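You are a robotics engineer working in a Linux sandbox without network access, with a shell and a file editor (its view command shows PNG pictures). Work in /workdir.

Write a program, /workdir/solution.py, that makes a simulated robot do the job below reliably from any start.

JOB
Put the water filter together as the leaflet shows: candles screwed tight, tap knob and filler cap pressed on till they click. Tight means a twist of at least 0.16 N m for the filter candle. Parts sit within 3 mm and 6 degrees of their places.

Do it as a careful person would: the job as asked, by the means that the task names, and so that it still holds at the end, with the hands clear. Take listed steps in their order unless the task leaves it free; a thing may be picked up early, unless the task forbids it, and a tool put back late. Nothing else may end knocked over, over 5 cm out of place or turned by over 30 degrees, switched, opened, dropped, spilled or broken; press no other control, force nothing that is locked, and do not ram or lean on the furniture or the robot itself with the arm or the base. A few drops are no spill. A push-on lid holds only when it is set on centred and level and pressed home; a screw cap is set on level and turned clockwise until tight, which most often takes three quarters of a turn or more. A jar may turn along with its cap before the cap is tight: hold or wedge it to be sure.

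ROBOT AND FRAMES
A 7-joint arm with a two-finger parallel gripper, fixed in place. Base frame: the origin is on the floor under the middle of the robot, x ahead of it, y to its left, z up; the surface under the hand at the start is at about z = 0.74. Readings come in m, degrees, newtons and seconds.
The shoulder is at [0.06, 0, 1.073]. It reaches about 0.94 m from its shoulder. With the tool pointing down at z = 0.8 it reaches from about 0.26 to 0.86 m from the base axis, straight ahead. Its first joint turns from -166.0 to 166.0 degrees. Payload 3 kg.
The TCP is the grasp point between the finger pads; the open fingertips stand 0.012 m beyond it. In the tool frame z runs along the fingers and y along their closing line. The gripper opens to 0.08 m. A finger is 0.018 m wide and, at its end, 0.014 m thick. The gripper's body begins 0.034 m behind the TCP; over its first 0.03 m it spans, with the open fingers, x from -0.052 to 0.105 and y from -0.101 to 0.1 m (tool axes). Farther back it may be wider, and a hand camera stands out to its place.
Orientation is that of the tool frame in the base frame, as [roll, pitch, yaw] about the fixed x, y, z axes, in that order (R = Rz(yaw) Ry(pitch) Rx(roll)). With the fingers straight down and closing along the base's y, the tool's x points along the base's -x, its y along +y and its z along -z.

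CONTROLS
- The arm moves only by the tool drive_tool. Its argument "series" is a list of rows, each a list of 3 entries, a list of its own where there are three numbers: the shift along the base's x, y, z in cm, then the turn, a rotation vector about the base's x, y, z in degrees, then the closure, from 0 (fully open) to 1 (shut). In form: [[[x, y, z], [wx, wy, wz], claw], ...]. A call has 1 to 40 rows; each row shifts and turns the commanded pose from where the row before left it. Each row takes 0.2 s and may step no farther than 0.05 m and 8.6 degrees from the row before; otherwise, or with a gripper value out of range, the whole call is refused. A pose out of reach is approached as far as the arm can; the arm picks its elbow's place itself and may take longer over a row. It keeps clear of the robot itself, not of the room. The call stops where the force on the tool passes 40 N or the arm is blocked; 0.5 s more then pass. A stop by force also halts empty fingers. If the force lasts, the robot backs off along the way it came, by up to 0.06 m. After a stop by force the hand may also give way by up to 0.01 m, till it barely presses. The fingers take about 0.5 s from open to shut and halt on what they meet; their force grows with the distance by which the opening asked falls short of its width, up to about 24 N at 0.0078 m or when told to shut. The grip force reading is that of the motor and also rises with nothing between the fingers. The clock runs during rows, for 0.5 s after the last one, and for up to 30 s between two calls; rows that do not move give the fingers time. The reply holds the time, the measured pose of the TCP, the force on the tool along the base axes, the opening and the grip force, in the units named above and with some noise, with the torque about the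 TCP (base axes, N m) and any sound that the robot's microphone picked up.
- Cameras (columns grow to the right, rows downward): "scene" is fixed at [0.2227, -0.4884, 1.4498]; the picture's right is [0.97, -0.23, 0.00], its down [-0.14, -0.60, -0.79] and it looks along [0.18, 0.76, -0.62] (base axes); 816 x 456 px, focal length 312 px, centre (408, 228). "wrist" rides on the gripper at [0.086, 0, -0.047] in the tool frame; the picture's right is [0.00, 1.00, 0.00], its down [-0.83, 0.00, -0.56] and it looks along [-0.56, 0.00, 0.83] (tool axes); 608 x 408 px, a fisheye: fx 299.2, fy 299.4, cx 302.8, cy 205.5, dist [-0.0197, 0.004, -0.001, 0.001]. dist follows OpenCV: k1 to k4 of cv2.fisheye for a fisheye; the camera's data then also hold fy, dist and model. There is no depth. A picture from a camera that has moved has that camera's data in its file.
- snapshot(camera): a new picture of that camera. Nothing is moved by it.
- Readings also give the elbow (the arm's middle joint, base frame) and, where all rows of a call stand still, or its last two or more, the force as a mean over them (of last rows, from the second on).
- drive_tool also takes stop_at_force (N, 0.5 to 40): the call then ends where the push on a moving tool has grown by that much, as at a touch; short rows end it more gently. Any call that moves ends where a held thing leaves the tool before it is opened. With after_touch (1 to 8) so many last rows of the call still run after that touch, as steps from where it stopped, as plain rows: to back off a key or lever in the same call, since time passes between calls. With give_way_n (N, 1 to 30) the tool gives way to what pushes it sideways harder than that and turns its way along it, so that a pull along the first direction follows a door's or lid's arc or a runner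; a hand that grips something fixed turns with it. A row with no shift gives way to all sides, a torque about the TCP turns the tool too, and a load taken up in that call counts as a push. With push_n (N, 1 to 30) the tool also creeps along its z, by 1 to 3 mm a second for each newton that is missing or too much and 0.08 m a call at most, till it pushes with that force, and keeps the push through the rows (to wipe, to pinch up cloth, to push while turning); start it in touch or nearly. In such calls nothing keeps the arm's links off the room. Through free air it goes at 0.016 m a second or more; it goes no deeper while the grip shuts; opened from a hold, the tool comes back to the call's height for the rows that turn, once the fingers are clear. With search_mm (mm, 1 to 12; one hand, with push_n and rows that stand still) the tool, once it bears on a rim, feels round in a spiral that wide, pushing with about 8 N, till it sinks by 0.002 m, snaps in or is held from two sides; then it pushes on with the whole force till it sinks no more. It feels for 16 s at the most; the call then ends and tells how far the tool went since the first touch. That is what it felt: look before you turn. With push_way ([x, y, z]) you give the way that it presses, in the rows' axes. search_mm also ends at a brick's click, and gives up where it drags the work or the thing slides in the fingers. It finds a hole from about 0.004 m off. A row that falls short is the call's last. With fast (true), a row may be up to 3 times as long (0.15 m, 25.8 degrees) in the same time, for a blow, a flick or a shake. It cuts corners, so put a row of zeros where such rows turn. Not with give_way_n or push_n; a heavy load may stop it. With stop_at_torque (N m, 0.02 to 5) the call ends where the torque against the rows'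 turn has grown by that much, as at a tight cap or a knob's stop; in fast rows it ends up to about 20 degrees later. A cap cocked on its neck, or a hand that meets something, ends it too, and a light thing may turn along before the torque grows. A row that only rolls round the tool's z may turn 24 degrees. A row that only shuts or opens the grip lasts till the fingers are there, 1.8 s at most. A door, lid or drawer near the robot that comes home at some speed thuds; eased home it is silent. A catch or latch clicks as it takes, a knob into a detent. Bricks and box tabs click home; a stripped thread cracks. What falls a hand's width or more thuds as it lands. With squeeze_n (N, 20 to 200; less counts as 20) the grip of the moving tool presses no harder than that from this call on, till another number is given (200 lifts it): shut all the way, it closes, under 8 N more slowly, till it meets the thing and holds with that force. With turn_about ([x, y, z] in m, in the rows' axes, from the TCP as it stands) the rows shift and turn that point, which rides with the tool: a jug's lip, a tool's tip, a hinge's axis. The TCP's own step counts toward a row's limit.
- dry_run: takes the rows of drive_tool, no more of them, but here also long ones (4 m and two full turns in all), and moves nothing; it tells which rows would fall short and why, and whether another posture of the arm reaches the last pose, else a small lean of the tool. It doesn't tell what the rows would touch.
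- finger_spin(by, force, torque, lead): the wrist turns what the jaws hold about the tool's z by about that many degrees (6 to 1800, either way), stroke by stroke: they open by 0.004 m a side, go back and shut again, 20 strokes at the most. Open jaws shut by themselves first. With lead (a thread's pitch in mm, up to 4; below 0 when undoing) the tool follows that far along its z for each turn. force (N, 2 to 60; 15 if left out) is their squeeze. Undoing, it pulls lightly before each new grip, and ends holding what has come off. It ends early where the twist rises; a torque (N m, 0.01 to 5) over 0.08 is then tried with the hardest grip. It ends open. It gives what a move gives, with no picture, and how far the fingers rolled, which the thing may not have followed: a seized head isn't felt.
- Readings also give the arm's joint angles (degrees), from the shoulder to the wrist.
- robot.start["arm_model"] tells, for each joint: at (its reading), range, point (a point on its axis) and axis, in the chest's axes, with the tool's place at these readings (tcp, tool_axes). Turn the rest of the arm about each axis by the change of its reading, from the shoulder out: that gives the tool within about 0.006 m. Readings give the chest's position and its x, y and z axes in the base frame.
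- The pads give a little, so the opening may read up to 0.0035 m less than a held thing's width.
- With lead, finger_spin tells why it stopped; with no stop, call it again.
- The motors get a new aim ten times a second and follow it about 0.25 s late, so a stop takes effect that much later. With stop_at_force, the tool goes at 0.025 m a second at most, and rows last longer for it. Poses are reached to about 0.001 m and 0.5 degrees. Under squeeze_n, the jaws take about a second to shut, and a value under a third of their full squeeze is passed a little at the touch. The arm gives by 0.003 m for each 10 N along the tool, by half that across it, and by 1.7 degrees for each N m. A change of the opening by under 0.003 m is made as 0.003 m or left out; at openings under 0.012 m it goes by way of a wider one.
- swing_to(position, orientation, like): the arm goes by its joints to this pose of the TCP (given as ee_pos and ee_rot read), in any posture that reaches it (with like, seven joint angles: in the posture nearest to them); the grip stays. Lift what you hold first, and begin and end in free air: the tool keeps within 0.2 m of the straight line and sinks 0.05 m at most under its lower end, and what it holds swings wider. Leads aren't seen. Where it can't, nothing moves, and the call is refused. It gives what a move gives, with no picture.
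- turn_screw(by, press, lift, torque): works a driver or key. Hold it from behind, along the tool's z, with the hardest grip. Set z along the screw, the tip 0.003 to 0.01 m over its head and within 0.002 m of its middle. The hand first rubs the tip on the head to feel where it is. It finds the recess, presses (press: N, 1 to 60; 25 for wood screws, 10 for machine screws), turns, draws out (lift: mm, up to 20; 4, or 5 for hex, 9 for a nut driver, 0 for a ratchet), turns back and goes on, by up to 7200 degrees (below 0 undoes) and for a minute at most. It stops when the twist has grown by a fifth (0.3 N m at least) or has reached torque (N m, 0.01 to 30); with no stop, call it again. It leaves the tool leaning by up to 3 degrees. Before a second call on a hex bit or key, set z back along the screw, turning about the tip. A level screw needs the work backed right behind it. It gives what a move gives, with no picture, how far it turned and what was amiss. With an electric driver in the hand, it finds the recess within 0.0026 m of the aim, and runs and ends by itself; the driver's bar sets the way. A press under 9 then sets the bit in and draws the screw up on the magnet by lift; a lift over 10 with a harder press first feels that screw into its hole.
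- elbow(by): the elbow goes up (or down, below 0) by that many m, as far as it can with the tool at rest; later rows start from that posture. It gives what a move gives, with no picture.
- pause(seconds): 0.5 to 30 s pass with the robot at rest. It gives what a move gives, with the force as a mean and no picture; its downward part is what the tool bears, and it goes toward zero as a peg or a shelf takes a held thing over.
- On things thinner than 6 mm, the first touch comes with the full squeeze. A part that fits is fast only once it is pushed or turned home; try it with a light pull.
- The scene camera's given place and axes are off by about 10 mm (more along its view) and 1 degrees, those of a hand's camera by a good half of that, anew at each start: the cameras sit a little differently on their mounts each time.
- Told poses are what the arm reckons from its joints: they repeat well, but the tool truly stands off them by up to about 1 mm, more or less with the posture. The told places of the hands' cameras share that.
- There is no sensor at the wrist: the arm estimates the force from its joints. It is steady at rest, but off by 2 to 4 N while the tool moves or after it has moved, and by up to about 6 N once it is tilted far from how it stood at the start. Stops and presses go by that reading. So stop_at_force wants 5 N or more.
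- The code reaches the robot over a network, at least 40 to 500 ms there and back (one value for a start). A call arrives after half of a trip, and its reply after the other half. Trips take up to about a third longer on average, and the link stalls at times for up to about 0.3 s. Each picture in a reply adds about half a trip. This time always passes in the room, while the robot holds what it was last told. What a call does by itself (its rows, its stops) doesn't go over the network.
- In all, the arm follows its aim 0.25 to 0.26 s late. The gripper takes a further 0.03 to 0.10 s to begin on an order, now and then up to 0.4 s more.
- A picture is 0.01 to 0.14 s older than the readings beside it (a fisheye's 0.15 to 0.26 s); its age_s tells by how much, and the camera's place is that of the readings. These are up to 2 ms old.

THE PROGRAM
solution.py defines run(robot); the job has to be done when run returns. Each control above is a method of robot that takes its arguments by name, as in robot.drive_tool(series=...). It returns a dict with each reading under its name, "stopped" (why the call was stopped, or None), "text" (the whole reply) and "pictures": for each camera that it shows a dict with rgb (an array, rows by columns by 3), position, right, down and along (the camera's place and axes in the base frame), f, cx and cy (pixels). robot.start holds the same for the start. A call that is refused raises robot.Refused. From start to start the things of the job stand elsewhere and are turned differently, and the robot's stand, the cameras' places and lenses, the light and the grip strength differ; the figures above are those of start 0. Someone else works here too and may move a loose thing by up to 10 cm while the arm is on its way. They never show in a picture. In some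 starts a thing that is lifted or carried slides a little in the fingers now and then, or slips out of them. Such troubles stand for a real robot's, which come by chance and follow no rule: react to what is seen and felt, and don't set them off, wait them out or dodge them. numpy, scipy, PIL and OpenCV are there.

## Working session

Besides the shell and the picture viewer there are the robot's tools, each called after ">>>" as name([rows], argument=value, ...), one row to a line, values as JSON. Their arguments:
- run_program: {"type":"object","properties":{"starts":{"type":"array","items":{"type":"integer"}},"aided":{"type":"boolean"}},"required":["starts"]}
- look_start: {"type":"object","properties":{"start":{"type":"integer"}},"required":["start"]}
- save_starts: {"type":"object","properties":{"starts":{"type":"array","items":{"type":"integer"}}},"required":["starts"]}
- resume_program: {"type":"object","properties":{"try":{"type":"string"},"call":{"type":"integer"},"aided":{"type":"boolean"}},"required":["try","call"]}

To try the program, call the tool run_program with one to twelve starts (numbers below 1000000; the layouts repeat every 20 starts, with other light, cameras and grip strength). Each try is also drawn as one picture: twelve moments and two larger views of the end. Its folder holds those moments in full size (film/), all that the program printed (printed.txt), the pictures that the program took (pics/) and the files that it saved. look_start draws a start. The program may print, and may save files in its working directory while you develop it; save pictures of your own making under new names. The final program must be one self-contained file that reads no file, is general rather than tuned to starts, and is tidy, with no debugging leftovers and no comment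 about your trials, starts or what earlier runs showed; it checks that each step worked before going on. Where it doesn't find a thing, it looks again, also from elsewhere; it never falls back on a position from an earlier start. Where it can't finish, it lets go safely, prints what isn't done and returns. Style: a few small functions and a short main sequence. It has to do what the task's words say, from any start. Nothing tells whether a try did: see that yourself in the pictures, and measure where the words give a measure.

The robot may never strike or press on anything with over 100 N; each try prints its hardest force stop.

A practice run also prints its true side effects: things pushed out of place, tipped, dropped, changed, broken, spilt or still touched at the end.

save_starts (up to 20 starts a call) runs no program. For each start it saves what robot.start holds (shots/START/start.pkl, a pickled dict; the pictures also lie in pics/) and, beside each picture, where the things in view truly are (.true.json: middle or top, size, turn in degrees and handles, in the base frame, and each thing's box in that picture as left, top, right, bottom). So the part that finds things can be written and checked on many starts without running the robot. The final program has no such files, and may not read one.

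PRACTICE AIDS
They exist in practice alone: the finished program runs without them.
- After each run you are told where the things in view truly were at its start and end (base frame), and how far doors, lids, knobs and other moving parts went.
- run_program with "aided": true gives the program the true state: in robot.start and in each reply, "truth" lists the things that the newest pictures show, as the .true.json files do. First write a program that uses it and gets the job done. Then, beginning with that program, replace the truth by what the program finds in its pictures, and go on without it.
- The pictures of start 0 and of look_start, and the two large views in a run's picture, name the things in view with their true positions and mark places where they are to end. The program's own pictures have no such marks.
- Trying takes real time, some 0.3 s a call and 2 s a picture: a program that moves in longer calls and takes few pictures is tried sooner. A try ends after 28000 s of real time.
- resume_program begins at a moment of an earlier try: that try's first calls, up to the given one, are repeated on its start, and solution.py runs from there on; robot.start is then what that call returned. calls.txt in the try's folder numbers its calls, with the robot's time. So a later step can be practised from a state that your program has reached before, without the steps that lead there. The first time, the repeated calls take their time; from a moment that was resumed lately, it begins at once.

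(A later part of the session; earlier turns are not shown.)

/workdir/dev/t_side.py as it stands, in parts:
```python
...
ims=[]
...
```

View /workdir/runs/053_start1048/film.png

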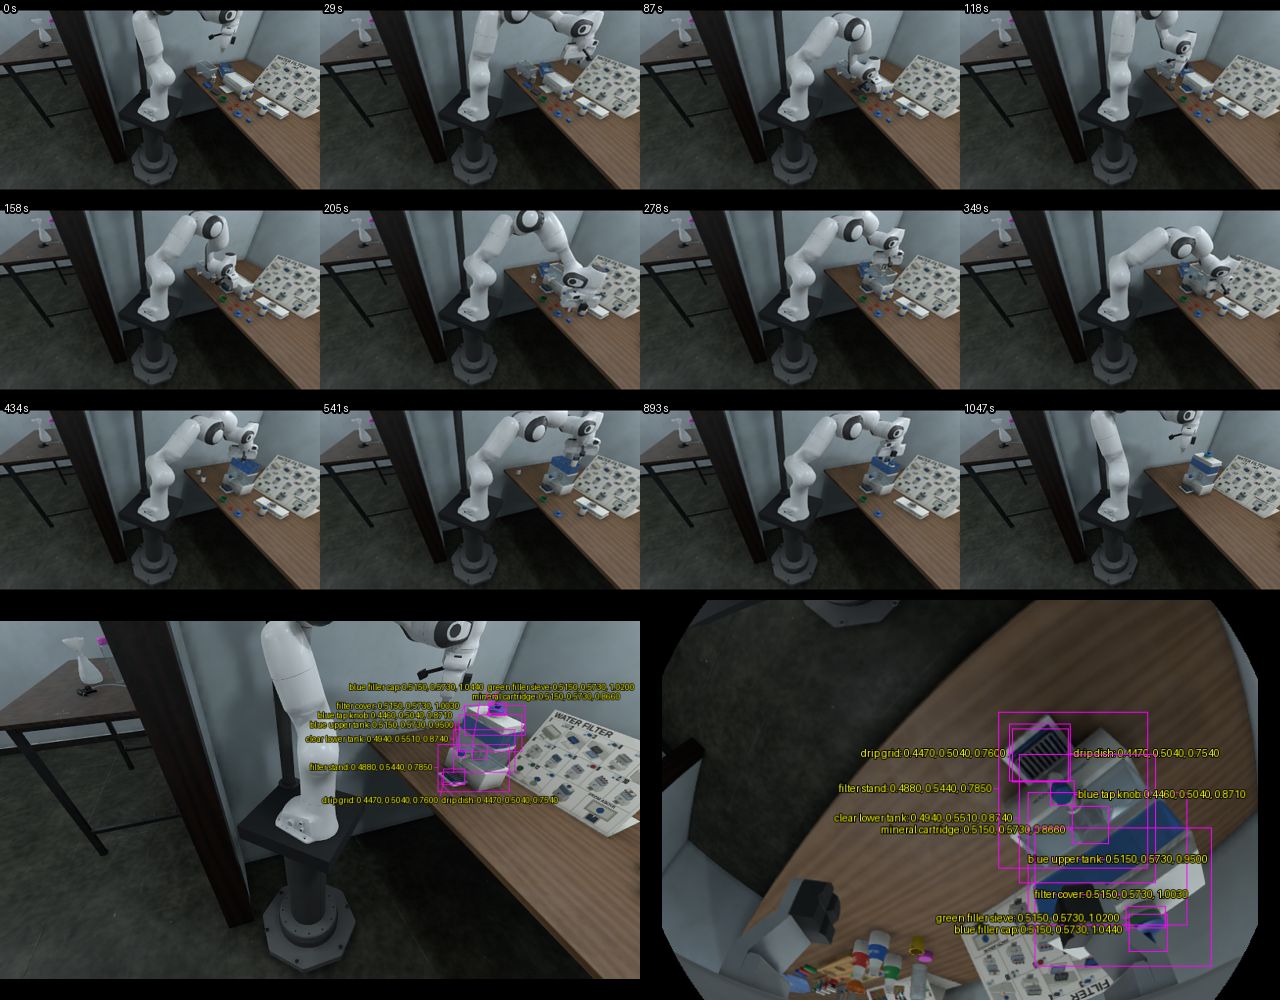

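>>> run_program(starts=[1056,1057,1058,1079,1060,1061,1062,1063,3009,3002,3016,3017])

```text
start 1056: the program ran to its end; ended at 1086 s after 374 calls; force stops 0; side effects: none; picture: runs/054_start1056/film.png
truly, at the start (base frame, m): drip dish middle [0.341, 0.463, 0.747], turned -51.0 degrees; drip grid middle [0.438, 0.372, 0.749], turned -52.0 degrees; clear lower tank middle [0.205, 0.704, 0.79], turned -44.0 degrees; mineral cartridge middle [0.255, 0.558, 0.778], turned -47.0 degrees; blue upper tank middle [0.34, 0.842, 0.778], turned -19.0 degrees; red sealing washer middle [0.534, 0.358, 0.744], turned -42.0 degrees; red sealing washer middle [0.618, 0.459, 0.744], turned -8.0 degrees; red sealing washer middle [0.683, 0.232, 0.744], turned -23.0 degrees; filter cover middle [0.772, 0.386, 0.762], turned -36.0 degrees; green filler sieve middle [0.492, 0.308, 0.755], turned -45.0 degrees; blue tap knob middle [0.741, 0.185, 0.749], turned -57.0 degrees; filter candle middle [0.595, 0.379, 0.777], turned -50.0 degrees; filter candle middle [0.66, 0.346, 0.777], turned -15.0 degrees; filter candle middle [0.741, 0.269, 0.777], turned -29.0 degrees; blue filler cap middle [0.556, 0.232, 0.754], turned -41.0 degrees
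truly, at the end (base frame, m): drip dish middle [0.447, 0.503, 0.754], turned -45.0 degrees; drip grid middle [0.446, 0.503, 0.76], turned -45.0 degrees; clear lower tank middle [0.494, 0.551, 0.874], turned -45.0 degrees; mineral cartridge middle [0.515, 0.573, 0.866], turned -66.0 degrees; blue upper tank middle [0.515, 0.572, 0.95], turned -44.0 degrees; filter cover middle [0.515, 0.573, 1.003], turned -44.0 degrees; green filler sieve middle [0.514, 0.574, 1.02], turned -33.0 degrees; blue tap knob middle [0.447, 0.503, 0.871], turned 53.0 degrees; blue filler cap middle [0.514, 0.574, 1.044], turned -20.0 degrees
The water filter is put together.

start 1057: the program ran to its end; ended at 1150 s after 374 calls; force stops 0; side effects: none; picture: runs/054_start1057/film.png
truly, at the start (base frame, m): drip dish middle [0.35, 0.472, 0.747], turned -36.0 degrees; drip grid middle [0.437, 0.385, 0.749], turned -49.0 degrees; clear lower tank middle [0.21, 0.717, 0.79], turned -42.0 degrees; mineral cartridge middle [0.254, 0.545, 0.778], turned -68.0 degrees; blue upper tank middle [0.373, 0.801, 0.778], turned -56.0 degrees; red sealing washer middle [0.524, 0.364, 0.744], turned -75.0 degrees; red sealing washer middle [0.581, 0.329, 0.744], turned -43.0 degrees; red sealing washer middle [0.678, 0.303, 0.744], turned -21.0 degrees; filter cover middle [0.756, 0.458, 0.762], turned -39.0 degrees; green filler sieve middle [0.492, 0.303, 0.755], turned -46.0 degrees; blue tap knob middle [0.629, 0.188, 0.749], turned -53.0 degrees; filter candle middle [0.594, 0.429, 0.777], turned -57.0 degrees; filter candle middle [0.637, 0.376, 0.777], turned -61.0 degrees; filter candle middle [0.722, 0.236, 0.777], turned -27.0 degrees; blue filler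 cap middle [0.566, 0.217, 0.754], turned -44.0 degrees; filter stand middle [0.488, 0.544, 0.785], turned -45.0 degrees
truly, at the end (base frame, m): drip dish middle [0.447, 0.504, 0.754], turned -45.0 degrees; drip grid middle [0.447, 0.505, 0.76], turned -46.0 degrees; clear lower tank middle [0.494, 0.551, 0.874], turned -45.0 degrees; mineral cartridge middle [0.514, 0.573, 0.866], turned -77.0 degrees; blue upper tank middle [0.514, 0.572, 0.95], turned -45.0 degrees; filter cover middle [0.514, 0.572, 1.003], turned -45.0 degrees; green filler sieve middle [0.513, 0.573, 1.02], turned -27.0 degrees; blue tap knob middle [0.446, 0.503, 0.871], turned 38.0 degrees; blue filler cap middle [0.513, 0.573, 1.045], turned -10.0 degrees; filter stand middle [0.488, 0.544, 0.785], turned -45.0 degrees
The water filter is put together.

start 1058: the program ran to its end; ended at 1042 s after 345 calls; force stops 0; side effects: none; picture: runs/054_start1058/film.png
truly, at the start (base frame, m): drip dish middle [0.335, 0.477, 0.747], turned -66.0 degrees; drip grid middle [0.437, 0.388, 0.749], turned -42.0 degrees; clear lower tank middle [0.201, 0.675, 0.79], turned -61.0 degrees; mineral cartridge middle [0.256, 0.536, 0.778], turned -49.0 degrees; blue upper tank middle [0.351, 0.816, 0.778], turned -43.0 degrees; red sealing washer middle [0.52, 0.365, 0.744], turned -59.0 degrees; red sealing washer middle [0.7, 0.313, 0.744], turned -52.0 degrees; red sealing washer middle [0.613, 0.283, 0.744], turned -28.0 degrees; filter cover middle [0.72, 0.428, 0.762], turned -45.0 degrees; green filler sieve middle [0.483, 0.308, 0.755], turned -45.0 degrees; blue tap knob middle [0.631, 0.16, 0.749], turned -52.0 degrees; filter candle middle [0.594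, 0.417, 0.777], turned -46.0 degrees; filter candle middle [0.646, 0.349, 0.777], turned -62.0 degrees; filter candle middle [0.72, 0.243, 0.777], turned -33.0 degrees; blue filler cap middle [0.558, 0.244, 0.754], turned -46.0 degrees; filter stand middle [0.488, 0.545, 0.785], turned -45.0 degrees
truly, at the end (base frame, m): drip dish middle [0.447, 0.504, 0.754], turned -45.0 degrees; drip grid middle [0.447, 0.504, 0.76], turned -44.0 degrees; clear lower tank middle [0.494, 0.552, 0.874], turned -45.0 degrees; mineral cartridge middle [0.514, 0.572, 0.866], turned -59.0 degrees; blue upper tank middle [0.515, 0.573, 0.95], turned -46.0 degrees; filter cover middle [0.515, 0.574, 1.003], turned -46.0 degrees; green filler sieve middle [0.515, 0.574, 1.02], turned -46.0 degrees; blue tap knob middle [0.446, 0.505, 0.871], turned 18.0 degrees; blue filler cap middle [0.515, 0.574, 1.044], turned -27.0 degrees; filter stand middle [0.488, 0.545, 0.785], turned -45.0 degrees
The water filter is put together.

start 1079: the program ran to its end; ended at 1053 s after 354 calls; force stops 0; side effects: none; picture: runs/054_start1079/film.png
truly, at the start (base frame, m): drip dish middle [0.326, 0.436, 0.747], turned -44.0 degrees; drip grid middle [0.411, 0.375, 0.749], turned -52.0 degrees; clear lower tank middle [0.19, 0.67, 0.79], turned -56.0 degrees; mineral cartridge middle [0.263, 0.529, 0.778], turned -62.0 degrees; blue upper tank middle [0.361, 0.836, 0.778], turned -23.0 degrees; red sealing washer middle [0.533, 0.37, 0.744], turned -52.0 degrees; red sealing washer middle [0.678, 0.296, 0.744], turned -33.0 degrees; red sealing washer middle [0.599, 0.316, 0.744], turned -45.0 degrees; filter cover middle [0.749, 0.537, 0.762], turned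 -39.0 degrees; green filler sieve middle [0.479, 0.299, 0.755], turned -52.0 degrees; blue tap knob middle [0.716, 0.257, 0.749], turned -12.0 degrees; filter candle middle [0.624, 0.398, 0.777], turned -45.0 degrees; filter candle middle [0.731, 0.383, 0.777], turned -8.0 degrees; filter candle middle [0.769, 0.298, 0.777], turned -46.0 degrees; blue filler cap middle [0.548, 0.25, 0.754], turned -34.0 degrees; filter stand middle [0.488, 0.544, 0.785], turned -45.0 degrees
truly, at the end (base frame, m): drip dish middle [0.447, 0.504, 0.754], turned -46.0 degrees; drip grid middle [0.447, 0.504, 0.76], turned -46.0 degrees; clear lower tank middle [0.494, 0.551, 0.874], turned -45.0 degrees; mineral cartridge middle [0.515, 0.572, 0.866], turned -71.0 degrees; blue upper tank middle [0.515, 0.572, 0.95], turned -44.0 degrees; filter cover middle [0.516, 0.572, 1.003], turned -44.0 degrees; green filler sieve middle [0.516, 0.572, 1.02], turned -61.0 degrees; blue tap knob middle [0.447, 0.503, 0.871], turned 58.0 degrees; blue filler cap middle [0.516, 0.572, 1.044], turned -4.0 degrees; filter stand middle [0.488, 0.544, 0.785], turned -45.0 degrees
The water filter is put together.

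start 1060: the program ran to its end; ended at 1045 s after 343 calls; force stops 0; side effects: none; picture: runs/054_start1060/film.png
truly, at the start (base frame, m): drip dish middle [0.324, 0.45, 0.747], turned -34.0 degrees; drip grid middle [0.429, 0.383, 0.749], turned -34.0 degrees; clear lower tank middle [0.231, 0.699, 0.79], turned -44.0 degrees; mineral cartridge middle [0.292, 0.549, 0.778], turned -42.0 degrees; blue upper tank middle [0.393, 0.799, 0.778], turned -66.0 degrees; red sealing washer middle [0.55, 0.358, 0.744], turned -12.0 degrees; red sealing washer middle [0.605, 0.31, 0.744], turned -53.0 degrees; red sealing washer middle [0.643, 0.27, 0.744], turned -40.0 degrees; filter cover middle [0.758, 0.42, 0.762], turned -54.0 degrees; green filler sieve middle [0.484, 0.293, 0.755], turned -56.0 degrees; blue tap knob middle [0.654, 0.199, 0.749], turned -48.0 degrees; filter candle middle [0.602, 0.422, 0.777], turned -52.0 degrees; filter candle middle [0.662, 0.335, 0.777], turned -54.0 degrees; filter candle middle [0.725, 0.255, 0.777], turned -61.0 degrees; blue filler cap middle [0.561, 0.223, 0.754], turned -45.0 degrees
truly, at the end (base frame, m): drip dish middle [0.447, 0.504, 0.754], turned -45.0 degrees; drip grid middle [0.448, 0.504, 0.76], turned -45.0 degrees; clear lower tank middle [0.493, 0.551, 0.874], turned -45.0 degrees; mineral cartridge middle [0.515, 0.572, 0.866], turned -22.0 degrees; blue upper tank middle [0.515, 0.573, 0.95], turned -46.0 degrees; filter cover middle [0.515, 0.573, 1.003], turned -46.0 degrees; green filler sieve middle [0.514, 0.573, 1.02], turned -47.0 degrees; blue tap knob middle [0.446, 0.504, 0.871], turned -58.0 degrees; blue filler cap middle [0.514, 0.573, 1.044], turned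 -12.0 degrees
The water filter is put together.

start 1061: the program ran to its end; ended at 928 s after 340 calls; force stops 0; side effects: none; picture: runs/054_start1061/film.png
truly, at the start (base frame, m): drip dish middle [0.325, 0.451, 0.747], turned -48.0 degrees; drip grid middle [0.442, 0.384, 0.749], turned -32.0 degrees; clear lower tank middle [0.202, 0.695, 0.79], turned -60.0 degrees; mineral cartridge middle [0.269, 0.528, 0.778], turned -43.0 degrees; blue upper tank middle [0.34, 0.826, 0.778], turned -60.0 degrees; red sealing washer middle [0.533, 0.342, 0.744], turned -39.0 degrees; red sealing washer middle [0.627, 0.328, 0.744], turned -36.0 degrees; red sealing washer middle [0.663, 0.272, 0.744], turned -69.0 degrees; filter cover middle [0.794, 0.438, 0.762], turned -57.0 degrees; green filler sieve middle [0.484, 0.292, 0.755], turned -41.0 degrees; blue tap knob middle [0.65, 0.166, 0.749], turned -58.0 degrees; filter candle middle [0.605, 0.388, 0.777], turned -50.0 degrees; filter candle middle [0.695, 0.358, 0.777], turned -25.0 degrees; filter candle middle [0.767, 0.303, 0.777], turned -69.0 degrees; blue filler cap middle [0.552, 0.246, 0.754], turned -45.0 degrees; filter stand middle [0.488, 0.545, 0.785], turned -45.0 degrees
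truly, at the end (base frame, m): drip dish middle [0.446, 0.504, 0.754], turned -44.0 degrees; drip grid middle [0.445, 0.503, 0.76], turned -44.0 degrees; clear lower tank middle [0.494, 0.551, 0.874], turned -45.0 degrees; mineral cartridge middle [0.515, 0.572, 0.866], turned -53.0 degrees; blue upper tank middle [0.515, 0.571, 0.95], turned -45.0 degrees; filter cover middle [0.515, 0.572, 1.003], turned -45.0 degrees; green filler sieve middle [0.515, 0.573, 1.02], turned -61.0 degrees; blue tap knob middle [0.446, 0.504, 0.871], turned 41.0 degrees; blue filler cap middle [0.515, 0.573, 1.044], turned -25.0 degrees; filter stand middle [0.488, 0.545, 0.785], turned -45.0 degrees
The water filter is put together.

start 1062: the program ran to its end; ended at 1253 s after 428 calls; force stops 0; side effects: none; picture: runs/054_start1062/film.png
truly, at the start (base frame, m): drip dish middle [0.315, 0.495, 0.747], turned -12.0 degrees; drip grid middle [0.423, 0.366, 0.749], turned -45.0 degrees; clear lower tank middle [0.206, 0.706, 0.79], turned -46.0 degrees; mineral cartridge middle [0.348, 0.616, 0.778], turned -38.0 degrees; blue upper tank middle [0.391, 0.839, 0.778], turned -19.0 degrees; red sealing washer middle [0.52, 0.37, 0.744], turned -42.0 degrees; red sealing washer middle [0.595, 0.301, 0.744], turned -45.0 degrees; red sealing washer middle [0.685, 0.241, 0.744], turned -41.0 degrees; filter cover middle [0.723, 0.43, 0.762], turned -54.0 degrees; green filler sieve middle [0.494, 0.283, 0.755], turned -60.0 degrees; blue tap knob middle [0.601, 0.152, 0.749], turned -46.0 degrees; filter candle middle [0.604, 0.373, 0.777], turned -56.0 degrees; filter candle middle [0.662, 0.324, 0.777], turned -48.0 degrees; filter candle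 middle [0.731, 0.274, 0.777], turned -54.0 degrees; blue filler cap middle [0.577, 0.232, 0.754], turned -39.0 degrees; filter stand middle [0.488, 0.544, 0.785], turned -45.0 degrees
truly, at the end (base frame, m): drip dish middle [0.447, 0.504, 0.754], turned -45.0 degrees; drip grid middle [0.446, 0.503, 0.76], turned -45.0 degrees; clear lower tank middle [0.494, 0.551, 0.874], turned -45.0 degrees; mineral cartridge middle [0.516, 0.573, 0.866], turned 52.0 degrees; blue upper tank middle [0.516, 0.572, 0.95], turned -45.0 degrees; filter cover middle [0.515, 0.571, 1.003], turned -45.0 degrees; green filler sieve middle [0.514, 0.571, 1.02], turned -60.0 degrees; blue tap knob middle [0.447, 0.504, 0.871], turned 54.0 degrees; blue filler cap middle [0.514, 0.571, 1.044], turned -19.0 degrees; filter stand middle [0.488, 0.544, 0.785], turned -45.0 degrees
The water filter is put together.

start 1063: the program ran to its end; ended at 965 s after 317 calls; force stops 0; side effects: none; picture: runs/054_start1063/film.png
truly, at the start (base frame, m): drip dish middle [0.31, 0.455, 0.747], turned -48.0 degrees; drip grid middle [0.415, 0.399, 0.749], turned -50.0 degrees; clear lower tank middle [0.211, 0.692, 0.79], turned -41.0 degrees; mineral cartridge middle [0.274, 0.551, 0.778], turned -54.0 degrees; blue upper tank middle [0.437, 0.819, 0.778], turned -40.0 degrees; red sealing washer middle [0.554, 0.347, 0.744], turned -65.0 degrees; red sealing washer middle [0.607, 0.31, 0.744], turned -44.0 degrees; red sealing washer middle [0.693, 0.231, 0.744], turned -23.0 degrees; filter cover middle [0.782, 0.422, 0.762], turned -56.0 degrees; green filler sieve middle [0.484, 0.311, 0.755], turned -44.0 degrees; blue tap knob middle [0.664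, 0.185, 0.749], turned -39.0 degrees; filter candle middle [0.573, 0.415, 0.777], turned -30.0 degrees; filter candle middle [0.66, 0.369, 0.777], turned -44.0 degrees; filter candle middle [0.733, 0.275, 0.777], turned -33.0 degrees; blue filler cap middle [0.557, 0.235, 0.754], turned -52.0 degrees; filter stand middle [0.488, 0.545, 0.785], turned -45.0 degrees
truly, at the end (base frame, m): drip dish middle [0.447, 0.504, 0.754], turned -45.0 degrees; drip grid middle [0.446, 0.504, 0.76], turned -44.0 degrees; clear lower tank middle [0.494, 0.55, 0.874], turned -45.0 degrees; mineral cartridge middle [0.514, 0.571, 0.866], turned -74.0 degrees; blue upper tank middle [0.515, 0.571, 0.95], turned -45.0 degrees; filter cover middle [0.515, 0.572, 1.003], turned -45.0 degrees; green filler sieve middle [0.514, 0.573, 1.02], turned -34.0 degrees; blue tap knob middle [0.447, 0.503, 0.871], turned 81.0 degrees; blue filler cap middle [0.514, 0.573, 1.044], turned -21.0 degrees; filter stand middle [0.488, 0.545, 0.785], turned -45.0 degrees
The water filter is put together.

start 3009: the program ran to its end; ended at 1149 s after 381 calls; force stops 0; side effects: none; picture: runs/054_start3009/film.png
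truly, at the start (base frame, m): drip dish middle [0.574, 0.098, 0.747], turned -81.0 degrees; drip grid middle [0.56, -0.023, 0.749], turned -101.0 degrees; clear lower tank middle [0.656, 0.359, 0.79], turned -89.0 degrees; mineral cartridge middle [0.625, 0.193, 0.778], turned -70.0 degrees; blue upper tank middle [0.852, 0.28, 0.778], turned -84.0 degrees; red sealing washer middle [0.712, -0.129, 0.744], turned -104.0 degrees; red sealing washer middle [0.654, -0.183, 0.744], turned -93.0 degrees; red sealing washer middle [0.651, -0.264, 0.744], turned -87.0 degrees; filter cover middle [0.842, -0.272, 0.762], turned -87.0 degrees; green filler sieve middle [0.546, -0.138, 0.755], turned -98.0 degrees; blue tap knob middle [0.602, -0.352, 0.749], turned -98.0 degrees; filter candle middle [0.775, -0.125, 0.777], turned -94.0 degrees; filter candle middle [0.737, -0.229, 0.777], turned -98.0 degrees; filter candle middle [0.674, -0.339, 0.777], turned -77.0 degrees; blue filler cap middle [0.566, -0.247, 0.754], turned -86.0 degrees
truly, at the end (base frame, m): drip dish middle [0.673, 0.04, 0.754], turned -90.0 degrees; drip grid middle [0.673, 0.04, 0.76], turned -90.0 degrees; clear lower tank middle [0.738, 0.04, 0.874], turned -90.0 degrees; mineral cartridge middle [0.769, 0.04, 0.866], turned -76.0 degrees; blue upper tank middle [0.769, 0.041, 0.95], turned -89.0 degrees; filter cover middle [0.769, 0.041, 1.003], turned -89.0 degrees; green filler sieve middle [0.768, 0.042, 1.02], turned -73.0 degrees; blue tap knob middle [0.671, 0.04, 0.871], turned 31.0 degrees; blue filler cap middle [0.768, 0.042, 1.044], turned -46.0 degrees
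The water filter is put together.

start 3002: the program ran to its end; ended at 927 s after 329 calls; force stops 0; side effects: none; picture: runs/054_start3002/film.png
truly, at the start (base frame, m): drip dish middle [0.315, 0.495, 0.747], turned -12.0 degrees; drip grid middle [0.423, 0.366, 0.749], turned -45.0 degrees; clear lower tank middle [0.206, 0.706, 0.79], turned -46.0 degrees; mineral cartridge middle [0.348, 0.616, 0.778], turned -38.0 degrees; blue upper tank middle [0.391, 0.839, 0.778], turned -19.0 degrees; red sealing washer middle [0.52, 0.37, 0.744], turned -42.0 degrees; red sealing washer middle [0.595, 0.301, 0.744], turned -45.0 degrees; red sealing washer middle [0.685, 0.241, 0.744], turned -41.0 degrees; filter cover middle [0.723, 0.43, 0.762], turned -54.0 degrees; green filler sieve middle [0.494, 0.283, 0.755], turned -60.0 degrees; blue tap knob middle [0.601, 0.152, 0.749], turned -46.0 degrees; filter candle middle [0.604, 0.373, 0.777], turned -56.0 degrees; filter candle middle [0.662, 0.324, 0.777], turned -48.0 degrees; filter candle middle [0.731, 0.274, 0.777], turned -54.0 degrees; blue filler cap middle [0.577, 0.232, 0.754], turned -39.0 degrees; filter stand middle [0.488, 0.544, 0.785], turned -45.0 degrees
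truly, at the end (base frame, m): drip dish middle [0.448, 0.503, 0.754], turned -45.0 degrees; drip grid middle [0.448, 0.503, 0.76], turned -45.0 degrees; clear lower tank middle [0.494, 0.551, 0.874], turned -45.0 degrees; mineral cartridge middle [0.516, 0.571, 0.866], turned 61.0 degrees; blue upper tank middle [0.516, 0.571, 0.95], turned -45.0 degrees; filter cover middle [0.516, 0.571, 1.003], turned -45.0 degrees; green filler sieve middle [0.516, 0.571, 1.02], turned -60.0 degrees; blue tap knob middle [0.447, 0.504, 0.871], turned 55.0 degrees; blue filler cap middle [0.516, 0.571, 1.044], turned -19.0 degrees; filter stand middle [0.488, 0.544, 0.785], turned -45.0 degrees
The water filter is put together.

start 3016: the program ran to its end; ended at 1193 s after 392 calls; force stops 0; side effects: none; picture: runs/054_start3016/film.png
truly, at the start (base frame, m): drip dish middle [0.34, 0.463, 0.747], turned -51.0 degrees; drip grid middle [0.437, 0.373, 0.749], turned -52.0 degrees; clear lower tank middle [0.205, 0.704, 0.79], turned -44.0 degrees; mineral cartridge middle [0.255, 0.558, 0.778], turned -47.0 degrees; blue upper tank middle [0.339, 0.842, 0.778], turned -19.0 degrees; red sealing washer middle [0.534, 0.359, 0.744], turned -42.0 degrees; red sealing washer middle [0.683, 0.232, 0.744], turned -23.0 degrees; filter cover middle [0.772, 0.387, 0.762], turned -36.0 degrees; green filler sieve middle [0.492, 0.308, 0.755], turned -45.0 degrees; blue tap knob middle [0.741, 0.185, 0.749], turned -57.0 degrees; filter candle middle [0.594, 0.38, 0.777], turned -50.0 degrees; filter candle middle [0.66, 0.346, 0.777], turned -15.0 degrees; filter candle middle [0.741, 0.269, 0.777], turned -29.0 degrees; blue filler cap middle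 [0.556, 0.232, 0.754], turned -41.0 degrees; filter stand middle [0.488, 0.545, 0.785], turned -45.0 degrees
truly, at the end (base frame, m): drip dish middle [0.447, 0.503, 0.754], turned -45.0 degrees; drip grid middle [0.447, 0.503, 0.76], turned -47.0 degrees; clear lower tank middle [0.493, 0.551, 0.874], turned -45.0 degrees; mineral cartridge middle [0.515, 0.572, 0.866], turned -57.0 degrees; blue upper tank middle [0.514, 0.573, 0.95], turned -45.0 degrees; filter cover middle [0.514, 0.572, 1.003], turned -45.0 degrees; green filler sieve middle [0.513, 0.572, 1.02], turned -35.0 degrees; blue tap knob middle [0.446, 0.504, 0.871], turned 53.0 degrees; blue filler cap middle [0.513, 0.572, 1.044], turned -21.0 degrees; filter stand middle [0.488, 0.545, 0.785], turned -45.0 degrees
The water filter is put together.

start 3017: the program ran to its end; ended at 1038 s after 371 calls; force stops 0; side effects: none; picture: runs/054_start3017/film.png
truly, at the start (base frame, m): drip dish middle [0.35, 0.472, 0.747], turned -36.0 degrees; drip grid middle [0.437, 0.385, 0.749], turned -49.0 degrees; clear lower tank middle [0.209, 0.717, 0.79], turned -42.0 degrees; mineral cartridge middle [0.253, 0.545, 0.778], turned -68.0 degrees; blue upper tank middle [0.373, 0.801, 0.778], turned -55.0 degrees; red sealing washer middle [0.524, 0.364, 0.744], turned -75.0 degrees; red sealing washer middle [0.581, 0.329, 0.744], turned -43.0 degrees; red sealing washer middle [0.678, 0.303, 0.744], turned -21.0 degrees; filter cover middle [0.756, 0.458, 0.762], turned -39.0 degrees; green filler sieve middle [0.492, 0.303, 0.755], turned -46.0 degrees; blue tap knob middle [0.629, 0.188, 0.749], turned -53.0 degrees; filter candle middle [0.594, 0.429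, 0.777], turned -57.0 degrees; filter candle middle [0.637, 0.377, 0.777], turned -61.0 degrees; filter candle middle [0.722, 0.237, 0.777], turned -27.0 degrees; blue filler cap middle [0.566, 0.218, 0.754], turned -44.0 degrees; filter stand middle [0.488, 0.545, 0.785], turned -45.0 degrees
truly, at the end (base frame, m): drip dish middle [0.447, 0.505, 0.754], turned -45.0 degrees; drip grid middle [0.447, 0.505, 0.76], turned -44.0 degrees; clear lower tank middle [0.493, 0.551, 0.874], turned -45.0 degrees; mineral cartridge middle [0.515, 0.572, 0.866], turned -84.0 degrees; blue upper tank middle [0.514, 0.572, 0.95], turned -45.0 degrees; filter cover middle [0.514, 0.573, 1.003], turned -45.0 degrees; green filler sieve middle [0.514, 0.573, 1.02], turned -36.0 degrees; blue tap knob middle [0.446, 0.503, 0.871], turned 27.0 degrees; blue filler cap middle [0.514, 0.573, 1.044], turned -13.0 degrees; filter stand middle [0.488, 0.545, 0.785], turned -45.0 degrees
The water filter is put together.
```

```bash
cd /workdir; cmp solution.py runs/054_start3017/solution.py && echo same; ls runs/054_start1062/pics | head -4; ls runs/054_start1062/pics | wc -l; cat runs/054_start1062/pics/$(ls runs/054_start1062/pics | grep json | sed -n 20p) | head -c 700; echo; sed -n 20,30p runs/054_start1062/calls.txt
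```

```text
same
000_scene.json
000_scene.png
000_wrist.json
000_wrist.png
282
{"position": [0.3464, 0.2897, 0.823], "right": [-0.6985, 0.7156, 0.0023], "down": [0.5013, 0.487, 0.7152], "along": [0.5106, 0.5007, -0.699], "f": 299.2, "cx": 302.8, "cy": 205.5, "fy": 299.4, "dist": [-0.0197, 0.004, -0.001, 0.001], "model": "fisheye", "age_s": 0.184}
20 43.6 s snapshot
21 69.2 s drive_tool
22 69.5 s snapshot
23 75.9 s drive_tool
24 76.2 s snapshot
25 78.3 s drive_tool
26 80.3 s drive_tool
27 80.5 s snapshot
28 83.9 s drive_tool
29 84.2 s snapshot
30 87.3 s drive_tool
```

```bash
cd /workdir; cat > /tmp/fin.py <<'EOF'
import glob,json,cv2,numpy as np
def load(p):
    im=cv2.imread(p); im=(255*(im/np.percentile(im,99.5)).clip(0,1)**0.75).astype('u1'); return im[::-1,::-1].copy()
def sheet(ims,cols,path):
    ims+=[np.zeros_like(ims[0])]*(-len(ims)%cols); cv2.imwrite(path,np.vstack([np.hstack(ims[i:i+cols]) for i in range(0,len(ims),cols)]))
A,B=[],[]
for run in sorted(glob.glob('runs/05[34]_*')):
    calls=[l.split() for l in open(run+'/calls.txt') if l[0].isdigit()]; pics=sorted(glob.glob(run+'/pics/*_wrist.png'))[1:]
    snaps=[i for i,c in enumerate(calls) if c[3]=='snapshot']; assert len(snaps)==len(pics),(len(snaps),len(pics))
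    last=max(i for i,c in enumerate(calls) if c[3]=='finger_spin'); k=next(j for j,i in enumerate(snaps) if i>last)
    def tag(p,t):
        im=cv2.resize(load(p),(270,181),interpolation=cv2.INTER_AREA); cv2.putText(im,t,(3,14),0,0.5,(0,255,255),1,cv2.LINE_AA); return im
    A.append(tag(pics[k],run[-4:]))
    J=[json.load(open(p[:-3]+'json')) for p in pics]; z=np.array([j['position'][2] for j in J])
    for j in range(10,len(J)-2):
        if np.all(abs(z[j:j+3]-0.977)<0.008) and abs(z[j-1]-0.977)>0.008 and np.dot(J[j]['right'],J[j+1]['right'])<0.5: B.append(tag(pics[j-1],'%s #%d z%.2f'%(run[-4:],snaps[j-1]+1,z[j-1])))
sheet(A,6,'pics/end_candles.png'); print(len(B)); sheet(B,6,'pics/relooks.png')
EOF
python3 /tmp/fin.py
```

```text
16
```

View /workdir/pics/end_candles.png

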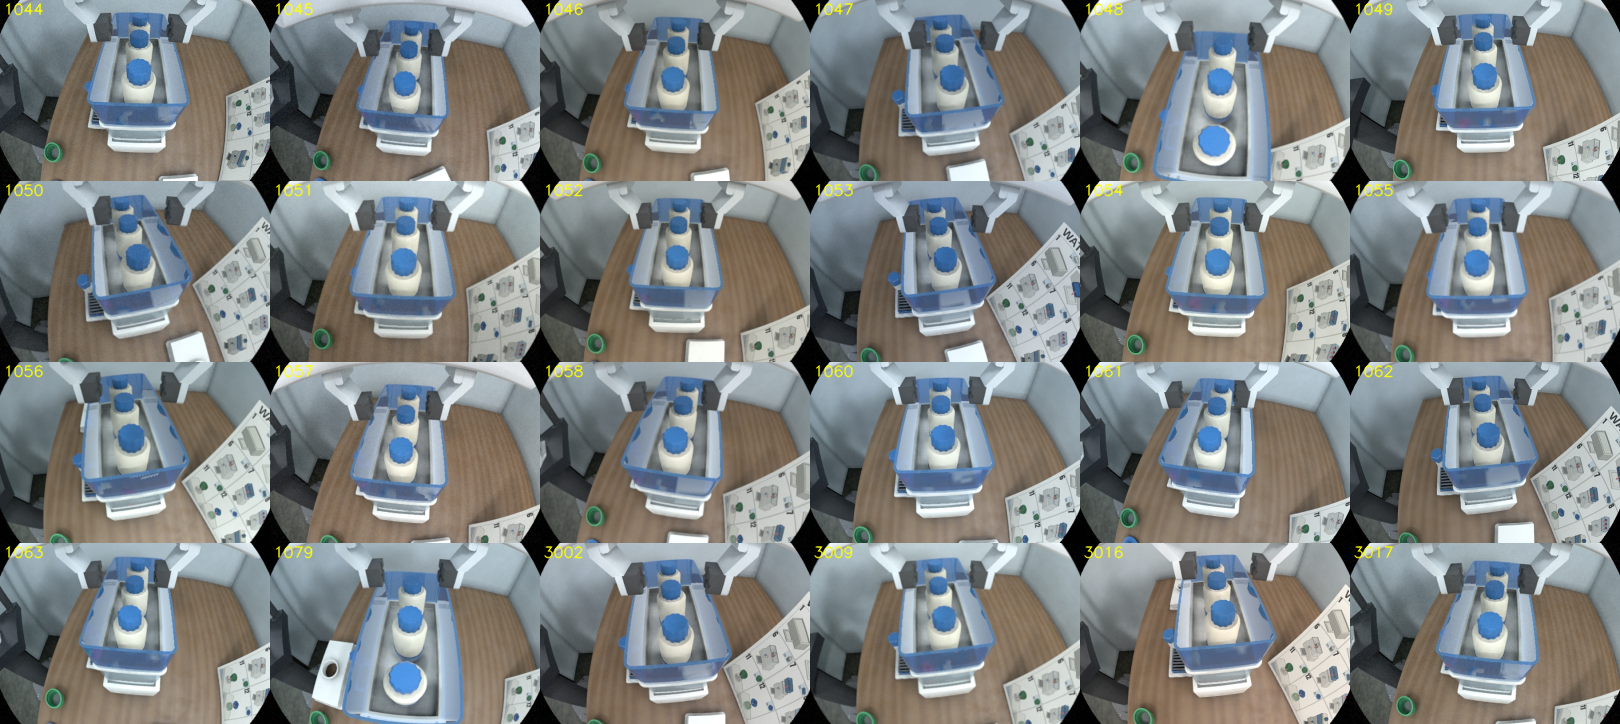

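View /workdir/pics/relooks.png

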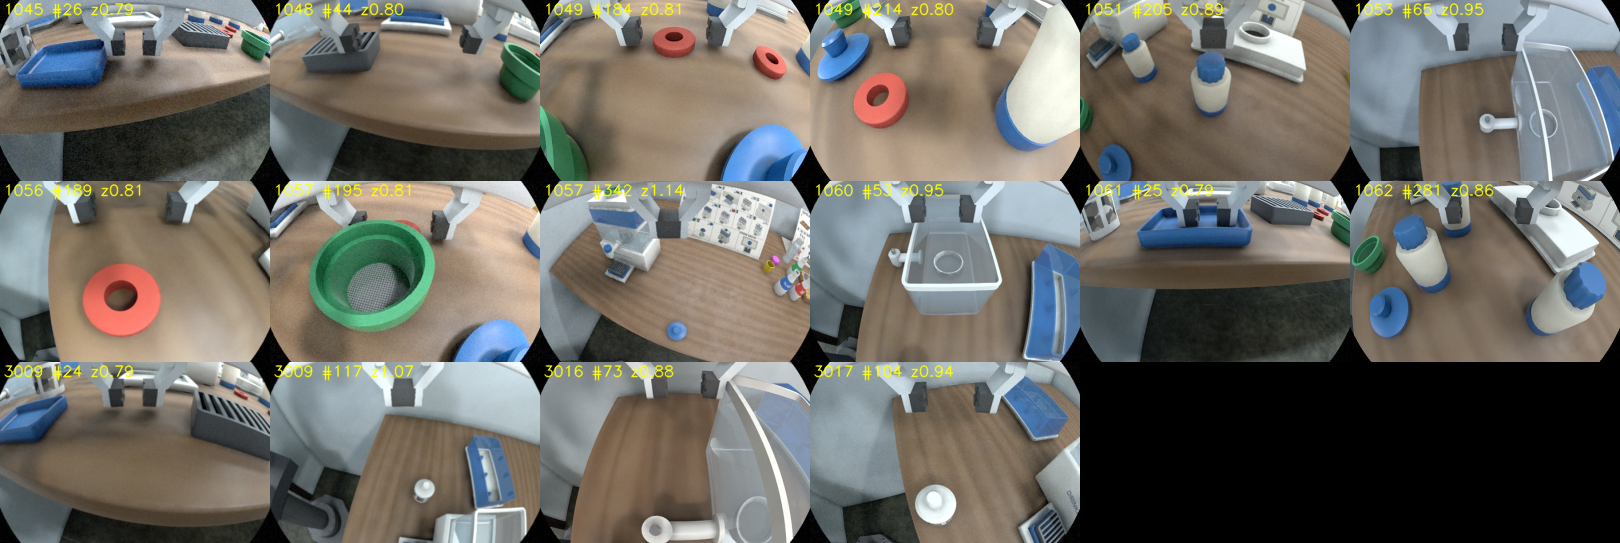

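```bash
cd /workdir; cmp solution.py /tmp/solution_053.py && echo "unchanged since the 24 tries"; grep -n -i -E "trial|debug|\btest|layout|earlier|todo|open\(|pickle|truth|note\(" solution.py; grep -n "^import\|^from" solution.py; tail -24 solution.py
```

```text
unchanged since the 24 tries
2:import contextlib
3:import itertools
4:import re
6:import cv2
7:import numpy as np
8:from numpy.linalg import inv, norm
9:from scipy.linalg import block_diag
10:from scipy.spatial.distance import cdist
11:from scipy.spatial.transform import Rotation


def withdraw(job):
    """Puts back what the hand still holds, and takes the hand clear."""
    if job.held and job.arm.holds:
        job.arm.rise(0.04, 0.03)
        set_down(job, job.taken_from)
    if job.bench:
        job.arm.rise(0.05)
        job.visit(job.home)


def run(robot):
    job, steps = Job(robot), list(STEPS)
    try:
        survey(job)
        while steps:
            step = job.bench.next_step(steps)
            assemble(job, step)
            steps.remove(step)
        print("The water filter is put together.")
    except (Trouble, Mishap, robot.Refused) as trouble:
        print(f"Stopped: {trouble}. Not fitted: {', '.join(step.kind.name for step in steps)}.")
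    withdraw(job)
```

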